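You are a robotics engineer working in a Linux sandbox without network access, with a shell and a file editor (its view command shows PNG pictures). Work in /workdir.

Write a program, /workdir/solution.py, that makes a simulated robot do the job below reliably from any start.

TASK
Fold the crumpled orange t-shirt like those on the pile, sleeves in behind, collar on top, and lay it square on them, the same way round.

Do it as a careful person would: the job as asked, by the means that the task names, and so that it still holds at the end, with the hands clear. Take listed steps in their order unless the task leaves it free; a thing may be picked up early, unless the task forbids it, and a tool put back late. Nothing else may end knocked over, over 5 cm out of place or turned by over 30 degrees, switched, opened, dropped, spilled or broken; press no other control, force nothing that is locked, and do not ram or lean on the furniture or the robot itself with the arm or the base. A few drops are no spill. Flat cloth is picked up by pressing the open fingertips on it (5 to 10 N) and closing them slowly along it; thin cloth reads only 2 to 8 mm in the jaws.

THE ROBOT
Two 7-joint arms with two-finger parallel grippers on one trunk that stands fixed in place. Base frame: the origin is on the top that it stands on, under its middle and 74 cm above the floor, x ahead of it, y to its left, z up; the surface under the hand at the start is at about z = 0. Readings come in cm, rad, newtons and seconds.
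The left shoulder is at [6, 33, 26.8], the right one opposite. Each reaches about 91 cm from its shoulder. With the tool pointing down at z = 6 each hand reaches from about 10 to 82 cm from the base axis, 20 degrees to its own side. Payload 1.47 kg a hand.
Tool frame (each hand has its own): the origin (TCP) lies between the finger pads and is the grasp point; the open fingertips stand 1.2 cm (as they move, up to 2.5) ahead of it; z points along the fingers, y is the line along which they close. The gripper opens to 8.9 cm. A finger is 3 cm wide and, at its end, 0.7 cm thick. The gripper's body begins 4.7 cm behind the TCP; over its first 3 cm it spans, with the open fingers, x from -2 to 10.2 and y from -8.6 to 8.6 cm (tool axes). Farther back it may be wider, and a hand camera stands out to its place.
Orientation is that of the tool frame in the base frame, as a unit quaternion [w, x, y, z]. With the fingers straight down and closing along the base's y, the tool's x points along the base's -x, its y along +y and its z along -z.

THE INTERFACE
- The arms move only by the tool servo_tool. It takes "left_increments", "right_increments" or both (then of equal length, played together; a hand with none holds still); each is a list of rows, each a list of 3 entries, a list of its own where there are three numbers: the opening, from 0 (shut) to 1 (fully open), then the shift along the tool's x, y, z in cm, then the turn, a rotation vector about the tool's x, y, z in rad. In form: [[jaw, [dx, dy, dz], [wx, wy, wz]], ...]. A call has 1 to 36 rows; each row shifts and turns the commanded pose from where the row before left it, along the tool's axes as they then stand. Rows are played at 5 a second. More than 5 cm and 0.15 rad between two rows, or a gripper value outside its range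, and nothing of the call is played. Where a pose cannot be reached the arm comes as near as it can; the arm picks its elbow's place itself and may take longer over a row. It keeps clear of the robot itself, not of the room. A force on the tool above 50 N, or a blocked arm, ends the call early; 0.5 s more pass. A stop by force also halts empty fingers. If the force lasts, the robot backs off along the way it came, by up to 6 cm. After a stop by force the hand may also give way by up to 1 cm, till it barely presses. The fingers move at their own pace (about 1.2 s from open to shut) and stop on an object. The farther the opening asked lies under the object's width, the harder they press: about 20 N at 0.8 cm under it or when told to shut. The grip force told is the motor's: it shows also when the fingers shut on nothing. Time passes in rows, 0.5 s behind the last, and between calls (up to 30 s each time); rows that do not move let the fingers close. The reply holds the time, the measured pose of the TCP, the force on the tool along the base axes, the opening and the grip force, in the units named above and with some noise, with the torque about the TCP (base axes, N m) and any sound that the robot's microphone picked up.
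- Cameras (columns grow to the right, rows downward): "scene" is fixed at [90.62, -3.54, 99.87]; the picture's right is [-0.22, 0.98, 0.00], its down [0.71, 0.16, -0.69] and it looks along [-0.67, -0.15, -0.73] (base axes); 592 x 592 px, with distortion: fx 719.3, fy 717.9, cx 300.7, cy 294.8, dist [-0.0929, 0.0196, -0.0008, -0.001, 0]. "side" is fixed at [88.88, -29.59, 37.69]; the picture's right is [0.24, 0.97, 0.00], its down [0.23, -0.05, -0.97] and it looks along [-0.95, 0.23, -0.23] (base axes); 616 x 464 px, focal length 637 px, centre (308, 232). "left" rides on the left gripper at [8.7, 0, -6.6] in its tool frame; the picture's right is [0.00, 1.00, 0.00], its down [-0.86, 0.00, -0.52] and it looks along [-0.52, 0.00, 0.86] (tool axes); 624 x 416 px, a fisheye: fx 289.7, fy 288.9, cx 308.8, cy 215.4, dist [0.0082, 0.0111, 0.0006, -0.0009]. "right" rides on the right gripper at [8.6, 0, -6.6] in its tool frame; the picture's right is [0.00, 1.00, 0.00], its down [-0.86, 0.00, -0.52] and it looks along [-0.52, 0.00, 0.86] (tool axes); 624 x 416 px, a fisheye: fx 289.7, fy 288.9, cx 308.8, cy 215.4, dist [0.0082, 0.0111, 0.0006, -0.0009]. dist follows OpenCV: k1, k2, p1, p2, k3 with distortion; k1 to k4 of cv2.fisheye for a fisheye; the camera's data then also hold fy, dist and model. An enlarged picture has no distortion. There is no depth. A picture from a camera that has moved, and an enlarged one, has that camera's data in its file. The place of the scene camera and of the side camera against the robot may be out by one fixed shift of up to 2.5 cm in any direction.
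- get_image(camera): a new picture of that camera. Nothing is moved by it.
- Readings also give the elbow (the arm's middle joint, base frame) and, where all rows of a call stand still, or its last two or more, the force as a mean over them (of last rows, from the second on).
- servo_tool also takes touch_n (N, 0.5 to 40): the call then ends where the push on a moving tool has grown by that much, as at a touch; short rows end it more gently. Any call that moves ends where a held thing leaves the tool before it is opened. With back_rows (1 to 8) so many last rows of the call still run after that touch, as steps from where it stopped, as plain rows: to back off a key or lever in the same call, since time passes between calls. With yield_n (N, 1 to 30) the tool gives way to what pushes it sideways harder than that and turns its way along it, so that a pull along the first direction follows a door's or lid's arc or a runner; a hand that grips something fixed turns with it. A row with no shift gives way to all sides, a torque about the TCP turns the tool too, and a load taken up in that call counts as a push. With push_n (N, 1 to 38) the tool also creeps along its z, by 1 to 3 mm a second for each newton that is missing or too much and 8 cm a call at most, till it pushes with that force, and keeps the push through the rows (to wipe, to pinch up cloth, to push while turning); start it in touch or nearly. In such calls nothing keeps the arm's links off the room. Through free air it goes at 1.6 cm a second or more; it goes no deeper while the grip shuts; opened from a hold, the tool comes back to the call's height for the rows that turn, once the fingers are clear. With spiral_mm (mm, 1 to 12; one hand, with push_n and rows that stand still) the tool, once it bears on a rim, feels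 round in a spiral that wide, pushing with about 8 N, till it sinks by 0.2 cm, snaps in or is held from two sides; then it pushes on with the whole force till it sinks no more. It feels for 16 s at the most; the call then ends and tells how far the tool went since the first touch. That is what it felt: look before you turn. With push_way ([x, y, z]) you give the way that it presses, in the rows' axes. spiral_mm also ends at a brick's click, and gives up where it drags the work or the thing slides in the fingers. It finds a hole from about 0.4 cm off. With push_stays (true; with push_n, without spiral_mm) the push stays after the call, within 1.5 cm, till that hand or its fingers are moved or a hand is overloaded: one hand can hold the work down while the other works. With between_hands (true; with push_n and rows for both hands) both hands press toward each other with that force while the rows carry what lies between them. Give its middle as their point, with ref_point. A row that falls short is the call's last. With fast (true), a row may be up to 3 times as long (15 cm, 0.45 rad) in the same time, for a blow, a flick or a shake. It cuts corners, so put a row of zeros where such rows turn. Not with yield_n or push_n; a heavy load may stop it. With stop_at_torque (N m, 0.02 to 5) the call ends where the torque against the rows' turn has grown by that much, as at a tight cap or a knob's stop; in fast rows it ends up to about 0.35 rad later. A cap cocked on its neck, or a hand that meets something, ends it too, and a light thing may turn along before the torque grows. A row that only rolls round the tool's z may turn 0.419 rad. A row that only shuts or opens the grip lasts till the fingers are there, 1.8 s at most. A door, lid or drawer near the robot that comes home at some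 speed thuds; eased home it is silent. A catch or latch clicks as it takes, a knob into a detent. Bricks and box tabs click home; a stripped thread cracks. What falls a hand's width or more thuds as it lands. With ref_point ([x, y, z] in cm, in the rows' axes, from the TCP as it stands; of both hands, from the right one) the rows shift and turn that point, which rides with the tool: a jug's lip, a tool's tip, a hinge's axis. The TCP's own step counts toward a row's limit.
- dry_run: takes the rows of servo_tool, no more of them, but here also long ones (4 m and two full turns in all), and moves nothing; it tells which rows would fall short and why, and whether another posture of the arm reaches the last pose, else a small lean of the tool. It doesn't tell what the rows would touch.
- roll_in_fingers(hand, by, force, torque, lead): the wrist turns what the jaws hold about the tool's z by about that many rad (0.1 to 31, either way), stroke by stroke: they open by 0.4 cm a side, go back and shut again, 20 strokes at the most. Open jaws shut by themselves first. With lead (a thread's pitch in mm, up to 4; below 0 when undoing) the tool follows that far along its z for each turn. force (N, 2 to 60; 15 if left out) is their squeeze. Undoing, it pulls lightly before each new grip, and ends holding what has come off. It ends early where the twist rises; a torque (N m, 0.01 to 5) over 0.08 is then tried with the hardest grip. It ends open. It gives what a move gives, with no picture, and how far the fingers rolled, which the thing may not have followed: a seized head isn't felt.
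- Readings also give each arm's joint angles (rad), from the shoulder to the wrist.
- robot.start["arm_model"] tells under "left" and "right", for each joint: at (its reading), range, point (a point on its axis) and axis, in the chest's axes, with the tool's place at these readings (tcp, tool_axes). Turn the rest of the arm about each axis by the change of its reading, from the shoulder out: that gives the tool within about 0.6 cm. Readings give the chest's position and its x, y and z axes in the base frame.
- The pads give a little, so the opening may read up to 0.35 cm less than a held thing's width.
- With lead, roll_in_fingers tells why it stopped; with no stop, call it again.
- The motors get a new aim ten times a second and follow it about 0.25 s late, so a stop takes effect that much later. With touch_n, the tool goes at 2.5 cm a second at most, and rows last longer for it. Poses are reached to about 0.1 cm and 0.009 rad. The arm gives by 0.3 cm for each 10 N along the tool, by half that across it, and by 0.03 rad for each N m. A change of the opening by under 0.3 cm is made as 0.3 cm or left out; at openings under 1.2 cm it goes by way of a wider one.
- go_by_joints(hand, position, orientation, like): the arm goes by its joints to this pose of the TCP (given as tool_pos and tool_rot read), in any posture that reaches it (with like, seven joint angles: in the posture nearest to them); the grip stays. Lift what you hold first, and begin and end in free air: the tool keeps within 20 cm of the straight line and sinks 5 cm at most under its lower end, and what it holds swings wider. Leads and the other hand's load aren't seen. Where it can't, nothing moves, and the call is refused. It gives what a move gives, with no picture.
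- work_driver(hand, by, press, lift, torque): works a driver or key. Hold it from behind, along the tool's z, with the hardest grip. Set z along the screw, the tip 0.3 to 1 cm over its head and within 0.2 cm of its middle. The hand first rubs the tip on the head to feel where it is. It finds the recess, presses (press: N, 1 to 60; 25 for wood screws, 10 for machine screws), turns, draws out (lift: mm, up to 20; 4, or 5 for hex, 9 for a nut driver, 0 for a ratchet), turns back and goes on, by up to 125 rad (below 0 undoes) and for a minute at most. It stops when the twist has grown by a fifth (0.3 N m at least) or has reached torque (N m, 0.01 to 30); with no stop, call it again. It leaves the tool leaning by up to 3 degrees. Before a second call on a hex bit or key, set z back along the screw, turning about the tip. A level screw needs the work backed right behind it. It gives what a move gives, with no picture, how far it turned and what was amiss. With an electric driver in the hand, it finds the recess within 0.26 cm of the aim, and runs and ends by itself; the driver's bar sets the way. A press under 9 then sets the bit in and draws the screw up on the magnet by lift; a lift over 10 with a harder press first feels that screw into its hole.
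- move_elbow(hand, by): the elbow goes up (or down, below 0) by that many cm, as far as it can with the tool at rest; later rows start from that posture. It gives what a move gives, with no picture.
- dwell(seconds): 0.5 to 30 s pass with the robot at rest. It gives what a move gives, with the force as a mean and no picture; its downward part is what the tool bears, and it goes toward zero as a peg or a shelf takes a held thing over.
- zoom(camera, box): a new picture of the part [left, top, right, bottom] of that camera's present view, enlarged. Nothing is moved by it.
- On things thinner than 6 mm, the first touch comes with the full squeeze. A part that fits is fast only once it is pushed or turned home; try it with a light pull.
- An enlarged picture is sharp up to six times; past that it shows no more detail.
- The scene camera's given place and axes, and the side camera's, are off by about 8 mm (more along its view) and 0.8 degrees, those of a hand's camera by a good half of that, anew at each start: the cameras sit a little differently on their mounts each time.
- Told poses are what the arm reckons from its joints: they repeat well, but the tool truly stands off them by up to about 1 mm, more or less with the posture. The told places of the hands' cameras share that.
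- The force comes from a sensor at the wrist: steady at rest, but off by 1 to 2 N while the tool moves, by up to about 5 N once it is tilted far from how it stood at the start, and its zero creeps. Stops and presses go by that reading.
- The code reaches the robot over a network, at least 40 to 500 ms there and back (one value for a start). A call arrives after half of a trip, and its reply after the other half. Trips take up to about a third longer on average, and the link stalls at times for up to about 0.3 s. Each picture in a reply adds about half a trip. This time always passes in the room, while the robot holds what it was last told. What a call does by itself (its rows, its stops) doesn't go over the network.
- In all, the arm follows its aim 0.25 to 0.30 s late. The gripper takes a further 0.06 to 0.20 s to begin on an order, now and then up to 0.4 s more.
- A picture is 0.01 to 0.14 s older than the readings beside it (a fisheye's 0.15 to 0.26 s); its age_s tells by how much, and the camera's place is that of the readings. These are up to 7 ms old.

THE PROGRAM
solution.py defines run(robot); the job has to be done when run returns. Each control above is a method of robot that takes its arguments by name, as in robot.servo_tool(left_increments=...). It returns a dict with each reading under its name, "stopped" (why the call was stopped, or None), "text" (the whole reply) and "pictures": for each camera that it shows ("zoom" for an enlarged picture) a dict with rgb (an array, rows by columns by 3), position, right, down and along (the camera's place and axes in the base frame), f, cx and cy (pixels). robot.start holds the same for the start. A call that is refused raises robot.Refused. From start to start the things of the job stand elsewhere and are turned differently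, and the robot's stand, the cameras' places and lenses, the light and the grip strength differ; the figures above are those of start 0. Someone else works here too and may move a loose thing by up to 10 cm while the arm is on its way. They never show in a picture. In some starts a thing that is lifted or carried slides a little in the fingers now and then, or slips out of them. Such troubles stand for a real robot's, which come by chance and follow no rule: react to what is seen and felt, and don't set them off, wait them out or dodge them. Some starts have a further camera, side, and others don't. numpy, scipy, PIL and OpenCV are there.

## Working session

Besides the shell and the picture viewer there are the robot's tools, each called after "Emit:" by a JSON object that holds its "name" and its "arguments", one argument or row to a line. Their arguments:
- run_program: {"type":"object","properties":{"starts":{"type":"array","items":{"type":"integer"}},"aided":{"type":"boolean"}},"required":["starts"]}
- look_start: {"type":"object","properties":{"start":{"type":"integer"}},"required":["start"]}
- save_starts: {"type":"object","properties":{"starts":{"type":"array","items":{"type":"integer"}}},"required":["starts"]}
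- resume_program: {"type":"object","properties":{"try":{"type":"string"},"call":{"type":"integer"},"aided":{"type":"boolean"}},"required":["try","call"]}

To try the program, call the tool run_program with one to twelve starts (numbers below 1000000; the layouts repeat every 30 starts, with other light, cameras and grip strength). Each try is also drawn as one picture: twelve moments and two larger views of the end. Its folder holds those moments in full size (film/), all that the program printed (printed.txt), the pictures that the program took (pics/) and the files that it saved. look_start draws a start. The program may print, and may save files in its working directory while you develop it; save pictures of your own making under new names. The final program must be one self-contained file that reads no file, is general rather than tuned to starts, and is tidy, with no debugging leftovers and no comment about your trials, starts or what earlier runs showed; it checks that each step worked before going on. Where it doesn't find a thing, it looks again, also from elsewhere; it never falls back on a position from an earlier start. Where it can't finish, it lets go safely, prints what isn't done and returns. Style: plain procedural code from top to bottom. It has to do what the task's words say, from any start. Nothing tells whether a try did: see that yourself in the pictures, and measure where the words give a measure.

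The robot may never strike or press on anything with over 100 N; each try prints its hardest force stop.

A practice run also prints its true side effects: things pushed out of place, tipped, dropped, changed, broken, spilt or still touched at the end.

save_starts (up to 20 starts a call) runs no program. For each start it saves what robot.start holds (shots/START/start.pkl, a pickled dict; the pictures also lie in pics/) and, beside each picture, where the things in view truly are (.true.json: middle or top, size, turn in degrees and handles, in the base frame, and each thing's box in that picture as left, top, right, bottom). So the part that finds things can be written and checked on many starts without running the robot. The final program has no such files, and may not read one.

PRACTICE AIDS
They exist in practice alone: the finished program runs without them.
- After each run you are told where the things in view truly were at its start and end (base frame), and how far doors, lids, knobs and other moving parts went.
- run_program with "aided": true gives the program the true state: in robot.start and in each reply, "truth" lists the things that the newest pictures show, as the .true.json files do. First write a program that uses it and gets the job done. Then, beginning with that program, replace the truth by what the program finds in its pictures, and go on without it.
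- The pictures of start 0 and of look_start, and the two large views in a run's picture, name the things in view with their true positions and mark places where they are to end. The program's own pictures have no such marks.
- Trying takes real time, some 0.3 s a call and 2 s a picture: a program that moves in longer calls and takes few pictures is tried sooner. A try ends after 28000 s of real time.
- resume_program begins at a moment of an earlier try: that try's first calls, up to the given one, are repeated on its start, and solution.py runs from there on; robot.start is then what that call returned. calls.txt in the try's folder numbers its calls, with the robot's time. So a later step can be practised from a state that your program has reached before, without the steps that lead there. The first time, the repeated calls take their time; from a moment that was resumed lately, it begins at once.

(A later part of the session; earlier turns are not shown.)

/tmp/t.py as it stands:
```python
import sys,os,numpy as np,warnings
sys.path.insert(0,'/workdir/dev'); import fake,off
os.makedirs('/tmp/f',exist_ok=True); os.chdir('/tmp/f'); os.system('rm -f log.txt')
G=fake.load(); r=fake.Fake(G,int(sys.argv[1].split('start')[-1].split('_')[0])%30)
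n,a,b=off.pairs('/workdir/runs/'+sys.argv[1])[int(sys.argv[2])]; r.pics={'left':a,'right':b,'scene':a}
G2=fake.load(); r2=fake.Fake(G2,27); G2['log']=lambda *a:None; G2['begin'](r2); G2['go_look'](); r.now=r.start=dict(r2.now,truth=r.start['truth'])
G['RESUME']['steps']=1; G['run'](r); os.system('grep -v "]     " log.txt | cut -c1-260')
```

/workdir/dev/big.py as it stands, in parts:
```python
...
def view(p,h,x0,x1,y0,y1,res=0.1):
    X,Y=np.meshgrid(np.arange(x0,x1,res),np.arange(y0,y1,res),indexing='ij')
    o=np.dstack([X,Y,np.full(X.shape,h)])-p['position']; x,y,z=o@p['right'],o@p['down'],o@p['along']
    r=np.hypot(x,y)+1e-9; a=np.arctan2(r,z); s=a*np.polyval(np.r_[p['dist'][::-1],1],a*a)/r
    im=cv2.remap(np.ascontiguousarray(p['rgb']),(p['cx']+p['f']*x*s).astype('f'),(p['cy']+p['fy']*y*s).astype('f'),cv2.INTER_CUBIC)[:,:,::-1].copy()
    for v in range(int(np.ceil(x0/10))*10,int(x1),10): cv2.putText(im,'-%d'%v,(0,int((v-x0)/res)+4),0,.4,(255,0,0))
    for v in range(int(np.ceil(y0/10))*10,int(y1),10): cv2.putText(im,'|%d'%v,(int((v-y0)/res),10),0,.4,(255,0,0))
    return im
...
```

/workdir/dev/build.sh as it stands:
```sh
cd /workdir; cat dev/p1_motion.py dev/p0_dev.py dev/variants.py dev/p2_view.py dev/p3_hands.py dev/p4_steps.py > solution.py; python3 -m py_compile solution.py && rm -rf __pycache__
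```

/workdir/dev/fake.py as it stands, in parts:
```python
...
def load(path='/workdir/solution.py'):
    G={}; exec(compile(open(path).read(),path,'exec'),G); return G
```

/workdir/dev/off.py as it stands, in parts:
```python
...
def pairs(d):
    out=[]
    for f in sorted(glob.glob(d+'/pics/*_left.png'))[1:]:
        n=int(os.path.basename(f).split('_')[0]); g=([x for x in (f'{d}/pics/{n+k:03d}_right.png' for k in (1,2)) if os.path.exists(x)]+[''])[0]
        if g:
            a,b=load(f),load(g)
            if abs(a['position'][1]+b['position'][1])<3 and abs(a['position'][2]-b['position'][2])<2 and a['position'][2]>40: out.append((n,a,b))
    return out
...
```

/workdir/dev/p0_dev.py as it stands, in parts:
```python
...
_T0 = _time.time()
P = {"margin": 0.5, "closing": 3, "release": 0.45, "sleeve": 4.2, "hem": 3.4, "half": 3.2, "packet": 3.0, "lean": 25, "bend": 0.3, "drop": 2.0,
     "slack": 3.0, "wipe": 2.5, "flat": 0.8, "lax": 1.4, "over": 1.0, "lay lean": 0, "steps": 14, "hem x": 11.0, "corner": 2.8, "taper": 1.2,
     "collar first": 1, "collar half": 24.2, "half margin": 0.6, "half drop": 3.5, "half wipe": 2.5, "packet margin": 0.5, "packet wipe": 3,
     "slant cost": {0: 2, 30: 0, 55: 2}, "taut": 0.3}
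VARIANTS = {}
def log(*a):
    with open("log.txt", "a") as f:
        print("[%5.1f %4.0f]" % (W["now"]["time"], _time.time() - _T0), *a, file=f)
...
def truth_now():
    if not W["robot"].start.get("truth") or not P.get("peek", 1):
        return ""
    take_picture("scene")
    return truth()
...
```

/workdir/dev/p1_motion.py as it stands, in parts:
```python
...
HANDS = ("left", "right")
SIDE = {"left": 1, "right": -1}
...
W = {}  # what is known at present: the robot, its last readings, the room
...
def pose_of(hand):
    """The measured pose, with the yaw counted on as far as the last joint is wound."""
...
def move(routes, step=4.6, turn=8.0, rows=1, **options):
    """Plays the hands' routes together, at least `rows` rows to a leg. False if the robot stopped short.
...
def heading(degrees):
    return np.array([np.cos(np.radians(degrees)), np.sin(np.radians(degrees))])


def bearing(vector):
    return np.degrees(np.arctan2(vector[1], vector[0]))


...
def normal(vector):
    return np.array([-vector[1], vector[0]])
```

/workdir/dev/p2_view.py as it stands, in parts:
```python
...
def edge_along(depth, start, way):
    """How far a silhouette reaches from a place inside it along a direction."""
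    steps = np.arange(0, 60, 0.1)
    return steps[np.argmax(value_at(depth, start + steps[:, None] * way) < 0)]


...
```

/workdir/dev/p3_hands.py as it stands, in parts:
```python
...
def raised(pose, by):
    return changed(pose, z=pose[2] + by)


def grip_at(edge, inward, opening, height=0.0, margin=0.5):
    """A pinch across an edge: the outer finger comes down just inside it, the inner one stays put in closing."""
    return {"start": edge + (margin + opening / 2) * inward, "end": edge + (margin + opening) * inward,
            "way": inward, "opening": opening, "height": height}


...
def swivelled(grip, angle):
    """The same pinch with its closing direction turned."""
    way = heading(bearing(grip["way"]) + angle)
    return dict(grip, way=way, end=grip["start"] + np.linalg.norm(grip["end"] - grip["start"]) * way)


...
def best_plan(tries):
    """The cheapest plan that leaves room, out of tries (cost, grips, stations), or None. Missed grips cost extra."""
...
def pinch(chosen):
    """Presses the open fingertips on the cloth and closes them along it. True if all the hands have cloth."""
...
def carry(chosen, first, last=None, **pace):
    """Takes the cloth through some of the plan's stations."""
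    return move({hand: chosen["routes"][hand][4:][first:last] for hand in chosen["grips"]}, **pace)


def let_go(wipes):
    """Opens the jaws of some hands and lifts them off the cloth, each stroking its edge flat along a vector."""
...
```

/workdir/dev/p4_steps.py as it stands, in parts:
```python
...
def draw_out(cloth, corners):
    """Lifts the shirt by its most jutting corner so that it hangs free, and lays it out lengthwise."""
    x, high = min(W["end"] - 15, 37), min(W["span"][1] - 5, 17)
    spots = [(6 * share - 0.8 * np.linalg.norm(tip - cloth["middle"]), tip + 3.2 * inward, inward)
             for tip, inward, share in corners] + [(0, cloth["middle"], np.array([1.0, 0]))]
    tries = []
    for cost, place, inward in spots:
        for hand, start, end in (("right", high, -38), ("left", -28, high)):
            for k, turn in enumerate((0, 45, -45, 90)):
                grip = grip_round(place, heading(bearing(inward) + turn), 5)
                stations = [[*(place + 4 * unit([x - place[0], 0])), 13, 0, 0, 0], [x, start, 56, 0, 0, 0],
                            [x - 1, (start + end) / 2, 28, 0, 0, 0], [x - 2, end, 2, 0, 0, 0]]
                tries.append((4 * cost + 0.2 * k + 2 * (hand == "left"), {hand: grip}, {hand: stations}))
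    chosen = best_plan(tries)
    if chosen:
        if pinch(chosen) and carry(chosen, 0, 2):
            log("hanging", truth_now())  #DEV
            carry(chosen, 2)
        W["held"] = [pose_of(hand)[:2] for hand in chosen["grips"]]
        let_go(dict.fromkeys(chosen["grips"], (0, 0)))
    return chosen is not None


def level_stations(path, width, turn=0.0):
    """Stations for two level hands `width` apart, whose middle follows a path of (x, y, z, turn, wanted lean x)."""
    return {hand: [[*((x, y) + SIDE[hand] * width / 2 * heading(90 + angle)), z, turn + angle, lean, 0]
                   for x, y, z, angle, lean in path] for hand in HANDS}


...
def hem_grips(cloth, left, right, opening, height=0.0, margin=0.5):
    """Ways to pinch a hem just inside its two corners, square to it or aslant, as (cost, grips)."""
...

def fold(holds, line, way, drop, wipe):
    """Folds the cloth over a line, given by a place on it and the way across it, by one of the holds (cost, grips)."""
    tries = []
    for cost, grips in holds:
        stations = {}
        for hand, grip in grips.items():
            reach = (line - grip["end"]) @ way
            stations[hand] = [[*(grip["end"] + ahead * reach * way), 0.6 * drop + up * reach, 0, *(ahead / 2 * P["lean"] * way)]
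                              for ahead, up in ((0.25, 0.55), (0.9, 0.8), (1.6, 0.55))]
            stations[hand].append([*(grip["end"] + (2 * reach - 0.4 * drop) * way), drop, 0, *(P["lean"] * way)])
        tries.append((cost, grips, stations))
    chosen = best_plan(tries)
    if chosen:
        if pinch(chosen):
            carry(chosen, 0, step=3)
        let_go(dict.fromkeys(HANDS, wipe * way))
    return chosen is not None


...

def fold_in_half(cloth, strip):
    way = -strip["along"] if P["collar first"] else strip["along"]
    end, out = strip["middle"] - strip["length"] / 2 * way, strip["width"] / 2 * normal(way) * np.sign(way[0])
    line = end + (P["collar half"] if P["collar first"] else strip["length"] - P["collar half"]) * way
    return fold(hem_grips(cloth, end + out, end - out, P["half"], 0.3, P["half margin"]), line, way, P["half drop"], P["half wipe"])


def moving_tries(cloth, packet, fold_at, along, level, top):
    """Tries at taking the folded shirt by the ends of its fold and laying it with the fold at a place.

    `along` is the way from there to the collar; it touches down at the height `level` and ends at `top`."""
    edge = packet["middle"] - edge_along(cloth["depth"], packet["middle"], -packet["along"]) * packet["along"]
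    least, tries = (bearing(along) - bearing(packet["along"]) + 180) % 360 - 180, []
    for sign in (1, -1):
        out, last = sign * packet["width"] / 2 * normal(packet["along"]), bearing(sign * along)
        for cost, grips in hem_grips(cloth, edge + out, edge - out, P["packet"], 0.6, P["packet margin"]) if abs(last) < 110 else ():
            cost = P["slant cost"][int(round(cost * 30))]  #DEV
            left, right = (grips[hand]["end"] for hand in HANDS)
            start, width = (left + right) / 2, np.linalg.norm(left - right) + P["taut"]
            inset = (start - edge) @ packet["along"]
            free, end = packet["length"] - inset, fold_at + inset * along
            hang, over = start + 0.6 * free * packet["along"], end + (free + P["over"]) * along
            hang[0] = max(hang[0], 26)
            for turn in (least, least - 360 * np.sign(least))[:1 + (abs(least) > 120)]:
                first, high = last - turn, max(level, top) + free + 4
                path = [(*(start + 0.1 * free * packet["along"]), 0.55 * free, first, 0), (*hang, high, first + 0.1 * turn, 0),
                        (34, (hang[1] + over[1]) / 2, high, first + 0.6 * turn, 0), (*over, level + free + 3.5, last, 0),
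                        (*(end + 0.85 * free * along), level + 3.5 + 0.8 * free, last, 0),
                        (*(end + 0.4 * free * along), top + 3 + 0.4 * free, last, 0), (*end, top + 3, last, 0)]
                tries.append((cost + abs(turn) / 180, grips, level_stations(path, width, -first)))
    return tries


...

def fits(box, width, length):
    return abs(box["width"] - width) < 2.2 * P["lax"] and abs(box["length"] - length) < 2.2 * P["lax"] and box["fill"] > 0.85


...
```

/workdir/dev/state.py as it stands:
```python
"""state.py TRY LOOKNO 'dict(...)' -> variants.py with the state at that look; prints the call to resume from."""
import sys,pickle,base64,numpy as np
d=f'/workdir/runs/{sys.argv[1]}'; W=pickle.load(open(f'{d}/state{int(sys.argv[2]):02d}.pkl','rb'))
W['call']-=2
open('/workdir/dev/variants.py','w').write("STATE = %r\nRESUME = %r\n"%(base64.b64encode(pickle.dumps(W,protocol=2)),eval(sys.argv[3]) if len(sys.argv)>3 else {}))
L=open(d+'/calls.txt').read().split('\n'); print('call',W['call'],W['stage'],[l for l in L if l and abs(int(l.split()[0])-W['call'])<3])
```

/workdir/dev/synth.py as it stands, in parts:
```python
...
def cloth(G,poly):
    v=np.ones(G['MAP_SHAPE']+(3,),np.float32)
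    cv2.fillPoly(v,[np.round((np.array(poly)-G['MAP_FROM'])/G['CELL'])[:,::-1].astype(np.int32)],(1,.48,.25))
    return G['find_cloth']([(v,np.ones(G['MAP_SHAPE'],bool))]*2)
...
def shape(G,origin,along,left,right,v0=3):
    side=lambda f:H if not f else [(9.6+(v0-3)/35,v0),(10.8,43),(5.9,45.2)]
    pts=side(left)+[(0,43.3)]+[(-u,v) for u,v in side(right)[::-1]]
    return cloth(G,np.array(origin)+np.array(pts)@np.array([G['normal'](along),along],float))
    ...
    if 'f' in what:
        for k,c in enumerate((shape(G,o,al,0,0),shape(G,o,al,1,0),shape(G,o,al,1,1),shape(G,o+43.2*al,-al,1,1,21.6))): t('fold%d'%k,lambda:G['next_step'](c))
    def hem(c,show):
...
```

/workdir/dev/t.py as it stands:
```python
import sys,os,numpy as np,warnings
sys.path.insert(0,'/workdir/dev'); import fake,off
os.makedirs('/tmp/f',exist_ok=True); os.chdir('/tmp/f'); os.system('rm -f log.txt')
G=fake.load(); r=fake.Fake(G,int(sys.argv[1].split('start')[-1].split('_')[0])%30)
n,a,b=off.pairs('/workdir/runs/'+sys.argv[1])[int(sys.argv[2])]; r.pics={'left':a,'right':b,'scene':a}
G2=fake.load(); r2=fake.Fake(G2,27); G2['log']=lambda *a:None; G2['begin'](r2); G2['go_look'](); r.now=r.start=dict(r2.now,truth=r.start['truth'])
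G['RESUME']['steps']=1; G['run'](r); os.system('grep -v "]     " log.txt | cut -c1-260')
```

View /workdir/dev/b.png

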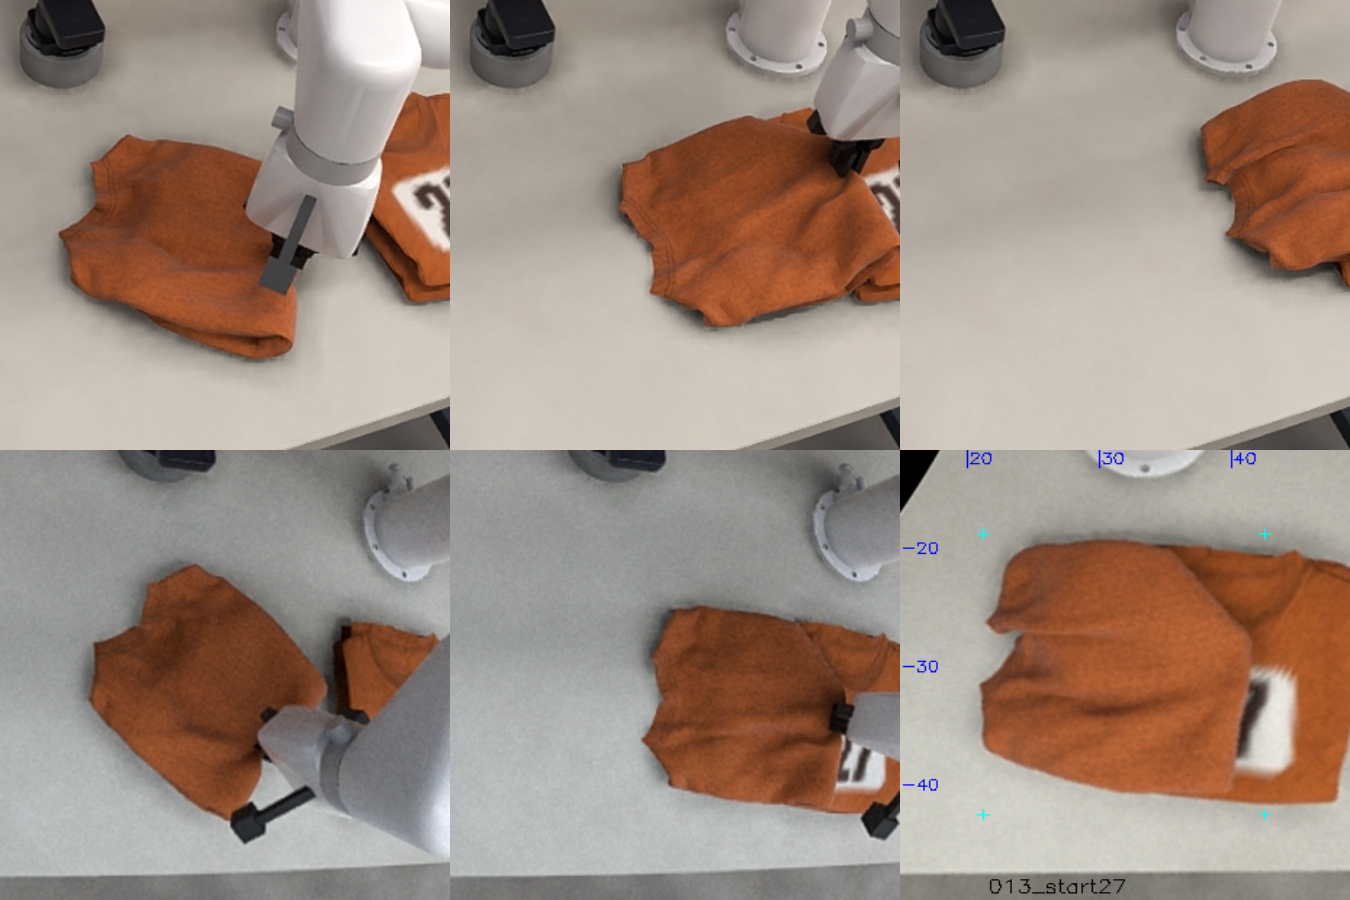

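```bash
cd /workdir; python3 - <<'EOF'
s=open('dev/p4_steps.py').read()
a=s.index('def moving_tries'); b=s.index('def fits(')
s=s[:a]+'''def moving_tries(cloth, packet, middle, along, level):
    """Tries at taking the folded shirt by its shoulders and laying it on a level, with its collar toward `along`."""
    row = packet["middle"] + (packet["length"] / 2 - P["row"]) * packet["along"]
    least, tries = (bearing(along) - bearing(packet["along"]) + 180) % 360 - 180, []
    for sign in (1, -1):
        last = bearing(sign * along)
        for slant in (0, 25, -25, 45) if abs(last) < 110 else ():
            grips = {}
            for hand in HANDS:
                out = SIDE[hand] * sign * normal(packet["along"])
                grip = grip_at(row + edge_along(cloth["depth"], row, out) * out, -out, P["packet"], 0.6, P["packet margin"])
                grips[hand] = swivelled(grip, -SIDE[hand] * sign * slant)
            left, right = (grips[hand]["end"] for hand in HANDS)
            start, width = (left + right) / 2, np.linalg.norm(left - right) + P["taut"]
            lead = (start - packet["middle"]) @ packet["along"]
            free, end = packet["length"] / 2 + lead, middle + (lead + P["ahead"]) * along
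            hang, over = start - 0.6 * free * packet["along"], end - (free + P["over"]) * along
            for turn in (least, least - 360 * np.sign(least))[:1 + (abs(least) > 120)]:
                first, high = last - turn, level + free + 6
                path = [(*(start - 0.1 * free * packet["along"]), 0.55 * free, first, 0), (*hang, high, first + 0.1 * turn, 0),
                        (34, (hang[1] + over[1]) / 2, high, first + 0.6 * turn, 0), (*over, level + free + 3.5, last, 0),
                        (*(end - 0.85 * free * along), level + 2.5 + 0.8 * free, last, 0),
                        (*(end - 0.4 * free * along), level + 2.5 + 0.4 * free, last, 0), (*end, level + 3, last, 0)]
                tries.append((abs(slant - 15) / 20 + abs(turn) / 180, grips, level_stations(path, width, -first)))
    return tries


def move_packet(chosen):
    """Carries the folded shirt as planned, sets it down and strokes its corners out. False if it slipped."""
    if pinch(chosen) and carry(chosen, 0, 4, step=4):
        log("over pile", truth_now())  #DEV
        if carry(chosen, 4, step=2.5):
            move({hand: raised(pose_of(hand), -2) for hand in HANDS}, step=0.5, touch_n=2)
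            log("on pile", truth_now())  #DEV
    turned = {hand: pose_of(hand)[3] - chosen["routes"][hand][3][3] for hand in HANDS}
    let_go({hand: -P["packet wipe"] * heading(bearing(chosen["grips"][hand]["way"]) + turned[hand]) for hand in HANDS})


def put_on_pile(cloth, packet):
    """Lays the folded shirt on the pile. False if it can't be taken."""
    pile, packet = W["pile"], dict(packet, along=-packet["along"])
    chosen = best_plan(moving_tries(cloth, packet, pile["middle"], pile["along"], pile["top"]))
    if chosen:
        move_packet(chosen)
    return chosen is not None


'''+s[b:]
a=s.index('def fold(holds'); b=s.index('    chosen = best_plan(tries)',a)
s=s[:a]+'''def fold(holds, line, way, drop, wipe, lift=0.0):
    """Folds the cloth over a line, given by a place on it and the way across it, by one of the holds (cost, grips).

    With a lift, the hands first rise that far, which draws the rest of the cloth along toward them."""
    tries = []
    for cost, grips in holds:
        stations = {}
        for hand, grip in grips.items():
            reach, start = (line - grip["end"]) @ way, grip["end"] - P["slide"] * lift * way
            stations[hand] = [[*(start + ahead * reach * way), 0.6 * drop + up * reach, 0, *(ahead / 2 * P["lean"] * way)]
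                              for ahead, up in ((0.25, 0.55), (0.9, 0.8), (1.6, 0.55))]
            stations[hand].append([*(start + (2 * reach - 0.4 * drop) * way), drop, 0, *(P["lean"] * way)])
            if lift:
                stations[hand][0] = [*grip["end"], lift, 0, 0, 0]
        tries.append((cost, grips, stations))
'''+s[b:]
a=s.index('def fold_in_half'); b=s.index('def moving_tries')
s=s[:a]+'''def fold_in_half(cloth, strip):
    """Folds the strip's collar half onto its hem half."""
    way = -strip["along"]
    end, out = strip["middle"] - strip["length"] / 2 * way, strip["width"] / 2 * normal(way) * np.sign(way[0])
    holds = [(P["half cost"][k], grips) for k, (_, grips) in enumerate(hem_grips(cloth, end + out, end - out, P["half"], 0.3, P["half margin"]))]
    return fold(holds, end + P["collar half"] * way, way, P["half drop"], P["half wipe"], P["lift"])


'''+s[b:]
open('dev/p4_steps.py','w').write(s)
s=open('dev/p0_dev.py').read()
s=s.replace('"slant cost": {0: 2, 30: 0, 55: 2}','"half cost": [8, 4, 0], "row": 5.5, "ahead": 0, "slide": 0.58, "lift": 20').replace('"packet": 3.0','"packet": 3.6').replace('"packet margin": 0.5','"packet margin": 0.6').replace('"collar half": 24.2','"collar half": 23.6')
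open('dev/p0_dev.py','w').write(s)
s=open('dev/synth.py').read()
s=s.replace("shape(G,o+43.2*al,-al,1,1,21.6)","shape(G,o+(43.2+13)*al,-al,1,1,21.6)")
open('dev/synth.py','w').write(s)
EOF
python3 dev/state.py 009_start27 3 "{'any face':1,'steps':2,'force':1,'pile look':0,'end look':0}"; sh dev/build.sh; timeout 300 python3 dev/t.py 009_start27 1 2>&1 | tail -8;  timeout 500 python3 dev/synth.py f A32 A42 B53 2>&1 | grep -v "flat?\|hems\|first fold"
```

```text
call 87 both sides ['85 187.6 s servo_tool', '86 191.2 s servo_tool', '87 195.2 s go_by_joints', '88 195.6 s get_image', '89 196.3 s get_image']
[  6.3    0]   back 5.0 it0 bend 0.0 
[  7.6    0] LOOK 1 both_sides area 860 print 14 call 90 {'middle': [29.72, -1.32], 'along': [1.0, 0.07], 'width': 22.07, 'length': 43.67, 'fill': 0.89} {'own_corners': [[35.8, -6.4, 0.6], [33.9, -11.4, 0.2], [29.3, -6.3, 0.1], [33.0, -23.9, 0.7]], 'neck': [27
[  7.6    1]   plan ['left', 'right'] room 2.6 cost 1.5 it3 bend 7.4  tilts [12, 13]
[ 19.3    1]   plan release 2.3 it2 bend 1.5 
A32 (np.float64(-45.0), np.float64(20.5))
        plan ['left', 'right'] room 2.9 cost 0.3 it1 bend 0.2  tilts [0, 0]
        plan release 2.0 it1 bend 0.5 Rself 2.0@2
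   fold0 False one side cpu 0.4 sim 15.9 miss 0.1
        plan ['right', 'left'] room 2.8 cost 0.5 it1 bend 0.2  tilts [0, 1]
        plan release 2.6 it0 bend 0.0 
   fold1 False both sides cpu 0.3 sim 15.1 miss 0.1
        plan ['left', 'right'] room 2.8 cost 0.9 it2 bend 6.0  tilts [14, 0]
        plan release 2.6 it1 bend 0.2 
   fold2 False halved cpu 0.4 sim 17.3 miss 0.1
        plan ['left', 'right'] room 2.6 cost 1.6 it2 bend 3.6  tilts [11, 11]
        plan release 2.5 it1 bend 0.1 
   fold3 True halved cpu 0.5 sim 21.2 miss 0.0
A42 (np.float64(-45.0), np.float64(30.5))
        plan ['left', 'right'] room 2.9 cost 0.2 it1 bend 0.2  tilts [0, 0]
        plan release 2.7 it0 bend 0.0 
   fold0 False one side cpu 0.3 sim 15.7 miss 0.1
        plan ['right', 'left'] room 2.9 cost 0.2 it1 bend 0.2  tilts [0, 0]
        plan release 2.6 it0 bend 0.0 
   fold1 False both sides cpu 0.3 sim 15.3 miss 0.1
        plan ['left', 'right'] room 2.8 cost 0.9 it3 bend 5.9  tilts [12, 11]
        plan release 2.4 it2 bend 1.5 
   fold2 False halved cpu 0.4 sim 16.9 miss 0.1
        plan ['left', 'right'] room 2.6 cost 1.7 it2 bend 3.5  tilts [10, 12]
        plan release 2.8 it1 bend 0.3 
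   fold3 True halved cpu 0.6 sim 24.6 miss 0.0
B53 (np.float64(-40.5), np.float64(22.45))
        plan ['left', 'right'] room 2.6 cost 0.8 it1 bend 0.4  tilts [0, 1]
        plan release 0.8 it1 bend 0.6 Rself 0.8@2 = 2.0@6
   fold0 False one side cpu 0.4 sim 16.1 miss 0.3
        plan ['right', 'left'] room 3.0 cost 0.1 it1 bend 0.1  tilts [0, 0]
        plan release 2.6 it0 bend 0.0 
   fold1 False both sides cpu 0.3 sim 15.1 miss 0.1
        plan ['left', 'right'] room 0.3 cost 6.5 it2 bend 7.2 Lwalls 0.3@2 Rreach 1.3@4 Rwalls 0.4@2 = 1.3@4 tilts [25, 24]
        plan ['left', 'right'] room 0.7 cost 9.3 it1 bend 2.9 Lwalls 0.7@2 Rself 1.0@7 Rwalls 1.3@2 tilts [14, 12]
        plan release 2.1 it0 bend 0.0 = 2.1@2
   fold2 False halved cpu 1.9 sim 18.1 miss 0.3
        plan ['left', 'right'] room -6.9 cost 22.1 it2 bend 7.3 Lmast 2.0@10 = -6.9@3 tilts [5, 0]
        plan ['left', 'right'] room -18.7 cost 46.1 it2 bend 11.6 Lmast -0.2@7 Rjoints -18.7@10 Rself 1.5@7 Rtable -7.8@10 Rthings -2.8@10 = -6.9@1 tilts [6, 7]
        plan ['left', 'right'] room -6.1 cost 21.3 it3 bend 13.6 Lreach -0.4@10 Lmast 0.7@10 Rwalls 1.8@0 = -6.1@3 tilts [1, 4]
        plan ['left', 'right'] room -11.0 cost 30.7 it2 bend 8.4 Lreach 0.5@7 Ljoints -10.8@7 Lmast -3.1@7 Rreach -1.2@4 Rjoints -11.0@10 Rself -1.9@10 Rtable -2.4@10 Rthings -2.3@10 = -8.0@6 tilts [7, 1]
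        plan ['left', 'right'] room -7.2 cost 23.4 it1 bend 3.9 = -7.2@5 tilts [3, 2]
        plan ['left', 'right'] room -32.0 cost 72.6 it0 bend 0.0 Lmast -2.6@7 Rjoints -32.0@10 Rself 0.9@7 Rtable -9.6@10 Rthings -3.4@10 = -8.9@4 tilts [0, 0]
        plan ['left', 'right'] room -6.0 cost 23.2 it4 bend 21.4 Lmast 1.6@7 Rmast 2.0@9 = -6.0@1 tilts [2, 17]
        plan ['left', 'right'] room -13.2 cost 36.8 it2 bend 12.4 Lreach -0.2@6 Ljoints -9.1@7 Lmast -3.3@10 Rreach -0.2@1 Rjoints -13.2@10 Rself -2.7@10 Rtable -3.4@10 Rthings -3.3@10 = -7.4@1 tilts [6, 6]
   fold3 True halved cpu 10.3 sim 2.6 miss 0.0
```

Emit:
{"name": "resume_program", "arguments": {
  "try": "009_start27",
  "call": 87,
  "aided": true
}}

```text
start 27: the program ran to its end; ended at 258 s after 30 calls; force stops 0; side effects: none; picture: runs/014_start27/film.png
truly, at the start (base frame, cm): orange t-shirt middle [30.7, -9.5, 2.6], its own corners (two of the hem, then the upper outer ends) [[35.8, -6.4, 0.6], [33.9, -11.4, 0.2], [29.3, -6.3, 0.1], [33.0, -23.9, 0.7]], the middle of its top edge [27.3, -13.9, 0.2], 20% lying open
truly, at the end (base frame, cm): orange t-shirt middle [34.6, 28.1, 5.0], its own corners (two of the hem, then the upper outer ends) [[34.1, 20.6, 4.9], [40.1, 16.4, 1.6], [33.7, 25.5, 5.6], [32.6, 34.3, 4.2]], the middle of its top edge [31.6, 31.6, 6.6], 27% lying open; folded orange t-shirt middle [30.7, 32.1, 3.1], turned 91.0 degrees; folded orange t-shirt middle [31.0, 31.7, 1.0], turned 89.0 degrees
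```

```bash
cd /workdir; python3 dev/end.py 014; cut -c1-200 runs/014*/log.txt; ls runs/014*/pics; python3 - <<'EOF'
import glob,cv2,numpy as np,sys
sys.path.insert(0,'/workdir/dev'); from big import view; from cam import load; import off
d=glob.glob('/workdir/runs/014*')[0]
fs=sorted(glob.glob(d+'/pics/*.png'))
sc=[cv2.resize(cv2.imread(f)[200:550,242:592],(345,345),interpolation=cv2.INTER_CUBIC) for f in fs if 'scene' in f][-2:]
n,a,b=off.pairs(d)[-1]
top=np.hstack([view(p,2,8,46,-19,15,0.11) for p in (a,b)]); a=cv2.imread('/workdir/dev/a.png')
r1=np.hstack([top[:345],sc[0]]); r2=np.hstack([a[:345],sc[1]]); w=min(r1.shape[1],r2.shape[1])
cv2.imwrite('/workdir/dev/b.png',np.vstack([r1[:,:w],r2[:,:w]]))
EOF
```

```text
014_start27
[223.5  184] LOOK 2 halved area 415 print 0 call 101 {'middle': [25.61, -1.48], 'along': [-0.1, 0.99], 'width': 20.31, 'length': 23.33, 'fill': 0.88} {'own_corners': [[19.1, 1.0, 1.5], [17.7, -6.9, 1.6], [22.5, -4.6, 0.8], [20.1, -1.8, 0.9]], 'neck': [26.1, -1
[238.3  296] over pile {'own_corners': [[36.0, 21.3, 4.8], [40.2, 16.4, 1.5], [39.7, 25.0, 11.7], [37.5, 33.3, 12.0]], 'neck': [46.7, 32.3, 18.7], 'top_z': 23.9, 'lies_open': 0.21, 'centre': [42.0, 28.1, 11.9]}
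[244.1  353] on pile {'own_corners': [[34.1, 20.6, 5.1], [40.1, 16.4, 1.6], [33.7, 25.6, 5.5], [32.7, 34.4, 4.2]], 'neck': [32.1, 31.4, 6.9], 'top_z': 8.6, 'lies_open': 0.26, 'centre': [34.7, 28.2, 4.9]}
[257.0  395] pile None

[195.2    4]   back 5.0 it0 bend 0.0 
[196.9    7]     l [36.0, 15.0, 43.5, -0.3, 16.0, -0.0] g8.87 F[-0.1, -0.4, 0.0] r [36.1, -15.0, 43.5, 359.9, 16.1, 0.1] g8.84 F[0.1, 0.3, 0.1]
[196.9   11] LOOK 1 both_sides area 861 print 14 call 90 {'middle': [29.74, -1.3], 'along': [1.0, 0.07], 'width': 22.15, 'length': 43.67, 'fill': 0.89} {'own_corners': [[12.4, 1.2, 2.4], [10.7, -7.5, 
[196.9   11]   plan ['left', 'right'] room 2.6 cost 1.7 it3 bend 8.0  tilts [11, 14]
[201.9   15]     l [46.8, 9.0, 10.1, 149.1, -7.3, 2.3] g3.16 F[0.1, 0.6, -0.1] r [47.8, -8.7, 10.1, 219.1, -10.4, -5.4] g3.19 F[-0.1, 0.2, -0.1]
[203.5   22]     l [46.9, 9.1, 1.5, 149.0, -10.1, 6.0] g3.16 F[0.2, 0.6, 0.1] r [48.0, -8.7, 1.5, 219.0, -11.6, -9.0] g3.19 F[-0.3, 0.2, 0.5]
[205.1   34]     l [47.1, 8.9, 0.7, 148.9, -10.1, 6.1] g3.19 F[-0.5, 0.9, 2.5] r [48.2, -8.5, 0.8, 219.0, -11.5, -9.1] g3.19 F[-0.8, 0.0, 2.4]
[207.3   60]     l [46.5, 7.6, 0.7, 148.7, -10.3, 6.3] g0.49 F[0.2, 1.2, 6.9] r [47.5, -7.2, 0.7, 218.8, -11.7, -9.0] g0.41 F[-1.0, -0.5, 7.0]
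[212.6  142]     l [21.7, 6.0, 3.2, 148.6, -21.7, 6.8] g0.41 F[0.5, 0.9, 0.4] r [22.8, -9.2, 3.2, 219.0, -10.2, -6.9] g0.41 F[0.1, -0.2, 0.8]
[212.6  142]   plan release 2.1 it4 bend 0.7 Rjoints 2.1@2
[215.1  165]     l [19.2, 5.9, 11.2, 148.8, -21.7, 6.4] g4.00 F[0.4, 0.9, -0.3] r [20.2, -9.5, 11.2, 219.0, 0.3, 0.1] g4.00 F[0.3, 0.3, -0.2]
[215.1  165]   back 3.2 it0 bend 0.0 
[218.8  173]     l [36.0, 14.9, 43.6, 0.1, 16.0, 0.0] g8.87 F[0.0, -0.4, -0.1] r [36.0, -14.8, 43.5, 359.9, 16.0, 0.3] g8.87 F[0.4, 0.0, 0.1]
[223.5  184] LOOK 2 halved area 415 print 0 call 101 {'middle': [25.61, -1.48], 'along': [-0.1, 0.99], 'width': 20.31, 'length': 23.33, 'fill': 0.88} {'own_corners': [[19.1, 1.0, 1.5], [17.7, -6.9, 1.
[223.5  184]   plan ['left', 'right'] room 2.7 cost 1.3 it2 bend 2.0  tilts [8, 8]
[227.4  187]     l [20.2, 6.6, 10.3, 31.1, 7.3, 3.6] g3.60 F[0.1, -0.5, 0.0] r [21.8, -10.9, 10.5, 341.3, 7.9, -2.8] g3.57 F[0.2, 0.1, 0.1]
[229.2  200]     l [20.1, 6.4, 1.7, 30.8, 7.2, 4.9] g3.60 F[-0.4, 0.0, 3.3] r [22.0, -11.0, 1.6, 340.9, 8.1, -2.9] g3.57 F[-0.1, -0.3, 1.3]
[230.8  217]     l [20.1, 6.3, 1.6, 30.8, 7.1, 4.9] g3.65 F[0.0, 0.0, 4.4] r [21.9, -11.0, 1.2, 340.8, 8.1, -3.0] g3.57 F[0.5, -0.6, 3.1]
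[233.0  249]     l [21.1, 4.8, 1.5, 30.9, 7.2, 4.9] g0.64 F[-1.1, 1.3, 6.7] r [22.5, -9.2, 1.2, 340.6, 7.9, -2.7] g0.84 F[-1.0, -1.2, 7.8]
[238.3  291]     l [41.7, 39.8, 21.2, 27.1, 0.0, -0.6] g0.61 F[-0.2, -0.3, -0.5] r [42.1, 25.0, 21.3, 337.1, -4.7, -8.1] g0.81 F[0.0, 0.2, -0.1]
[238.3  296] over pile {'own_corners': [[36.0, 21.3, 4.8], [40.2, 16.4, 1.5], [39.7, 25.0, 11.7], [37.5, 33.3, 12.0]], 'neck': [46.7, 32.3, 18.7], 'top_z': 23.9, 'lies_open': 0.21, 'centre': [42.0, 28
[242.1  324]     l [26.7, 39.1, 7.1, 27.0, 8.1, 2.4] g0.61 F[0.3, -0.2, 0.0] r [27.3, 24.6, 7.1, 337.0, 1.6, -4.7] g0.81 F[-0.1, 0.3, 0.5]
[244.1  347]     l [26.7, 39.1, 5.4, 27.0, 8.2, 2.3] g0.61 F[-0.6, -0.3, 1.7] r [27.3, 24.6, 5.4, 337.0, 1.7, -4.7] g0.84 F[0.0, -0.1, 1.2]
[244.1  347]     !! stopped in row 4 (left hand): the force on the tool changed by as much as was asked; the commanded pose now lies on the row's line, as far along as th
[244.1  353] on pile {'own_corners': [[34.1, 20.6, 5.1], [40.1, 16.4, 1.6], [33.7, 25.6, 5.5], [32.7, 34.4, 4.2]], 'neck': [32.1, 31.4, 6.9], 'top_z': 8.6, 'lies_open': 0.26, 'centre': [34.7, 28.2, 4.
[244.1  353]   plan release 2.7 it1 bend 0.1 
[247.9  381]     l [25.4, 41.9, 13.3, 26.6, 12.3, 2.4] g4.00 F[-0.1, -0.3, -0.2] r [26.1, 21.8, 13.4, 337.0, 1.7, -4.7] g4.03 F[-0.3, 0.1, 0.2]
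[247.9  381]   pile look 3.5 it0 bend 0.0  [33. 40. 37. 30. 14.  8.  1.]
[251.1  384]     l [33.1, 40.2, 37.0, 30.0, 14.0, 8.3] g8.87 F[-0.7, -0.4, -0.1] r [35.9, -42.0, 34.0, 340.0, -0.1, -0.1] g8.87 F[0.1, 0.3, 0.5]
[255.6  392]     l [39.0, 29.9, 37.0, 30.1, 13.5, 8.0] g8.87 F[-0.4, -0.4, -0.1] r [36.1, -42.1, 34.0, 340.0, -0.1, -0.1] g8.87 F[0.3, 0.6, 0.2]
[257.0  395] pile None
119_left.json
119_left.png
120_right.json
120_right.png
132_left.json
132_left.png
134_right.json
134_right.png
141_scene.json
141_scene.png
144_scene.json
144_scene.png
148_left.json
148_left.png
151_left.json
151_left.png
```

View /workdir/dev/b.png

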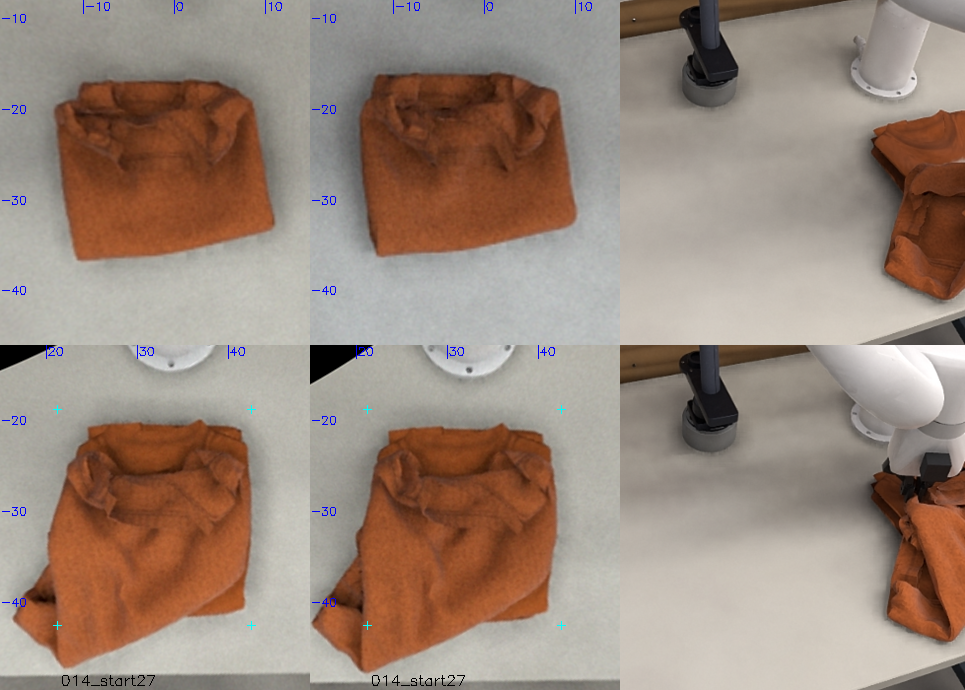

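```bash
cd /workdir; ls runs | tr '\n' ' '; python3 - <<'EOF'
import glob,cv2,numpy as np,sys,json
sys.path.insert(0,'/workdir/dev'); from cam import load
ims=[]
for d in sorted(glob.glob('/workdir/runs/00[67]_*')):
    sid=int(d.split('start')[-1].split('_')[0])%30
    if sid not in (5,12,4,11,17,22,6,9,18,19,20,25): continue
    fs=[f for f in sorted(glob.glob(d+'/pics/*right.png'))[1:] if load(f)['position'][1]<-40]
    if fs:
        im=cv2.imread(fs[-1]); cv2.putText(im,str(sid),(10,30),0,1,(255,255,255),2); ims.append(im)
print(len(ims)); ims=ims[:6]
while len(ims)%2: ims.append(ims[0]*0)
cv2.imwrite('/workdir/dev/b.png',np.vstack([np.hstack(ims[i:i+2]) for i in range(0,len(ims),2)]))
EOF
```

```text
003_start0 004_start0 004_start27 004_start28 004_start3 005_start12 006_start0 006_start10 006_start19 006_start2 006_start20 006_start21 006_start23 006_start27 006_start3 006_start6 006_start7 006_start8 007_start0 007_start12 007_start13 007_start14 007_start20 007_start23 007_start27 007_start3 007_start4 007_start5 007_start6 007_start7 008_start27 009_start27 010_start27 011_start27 012_start27 013_start27 014_start27 5
```

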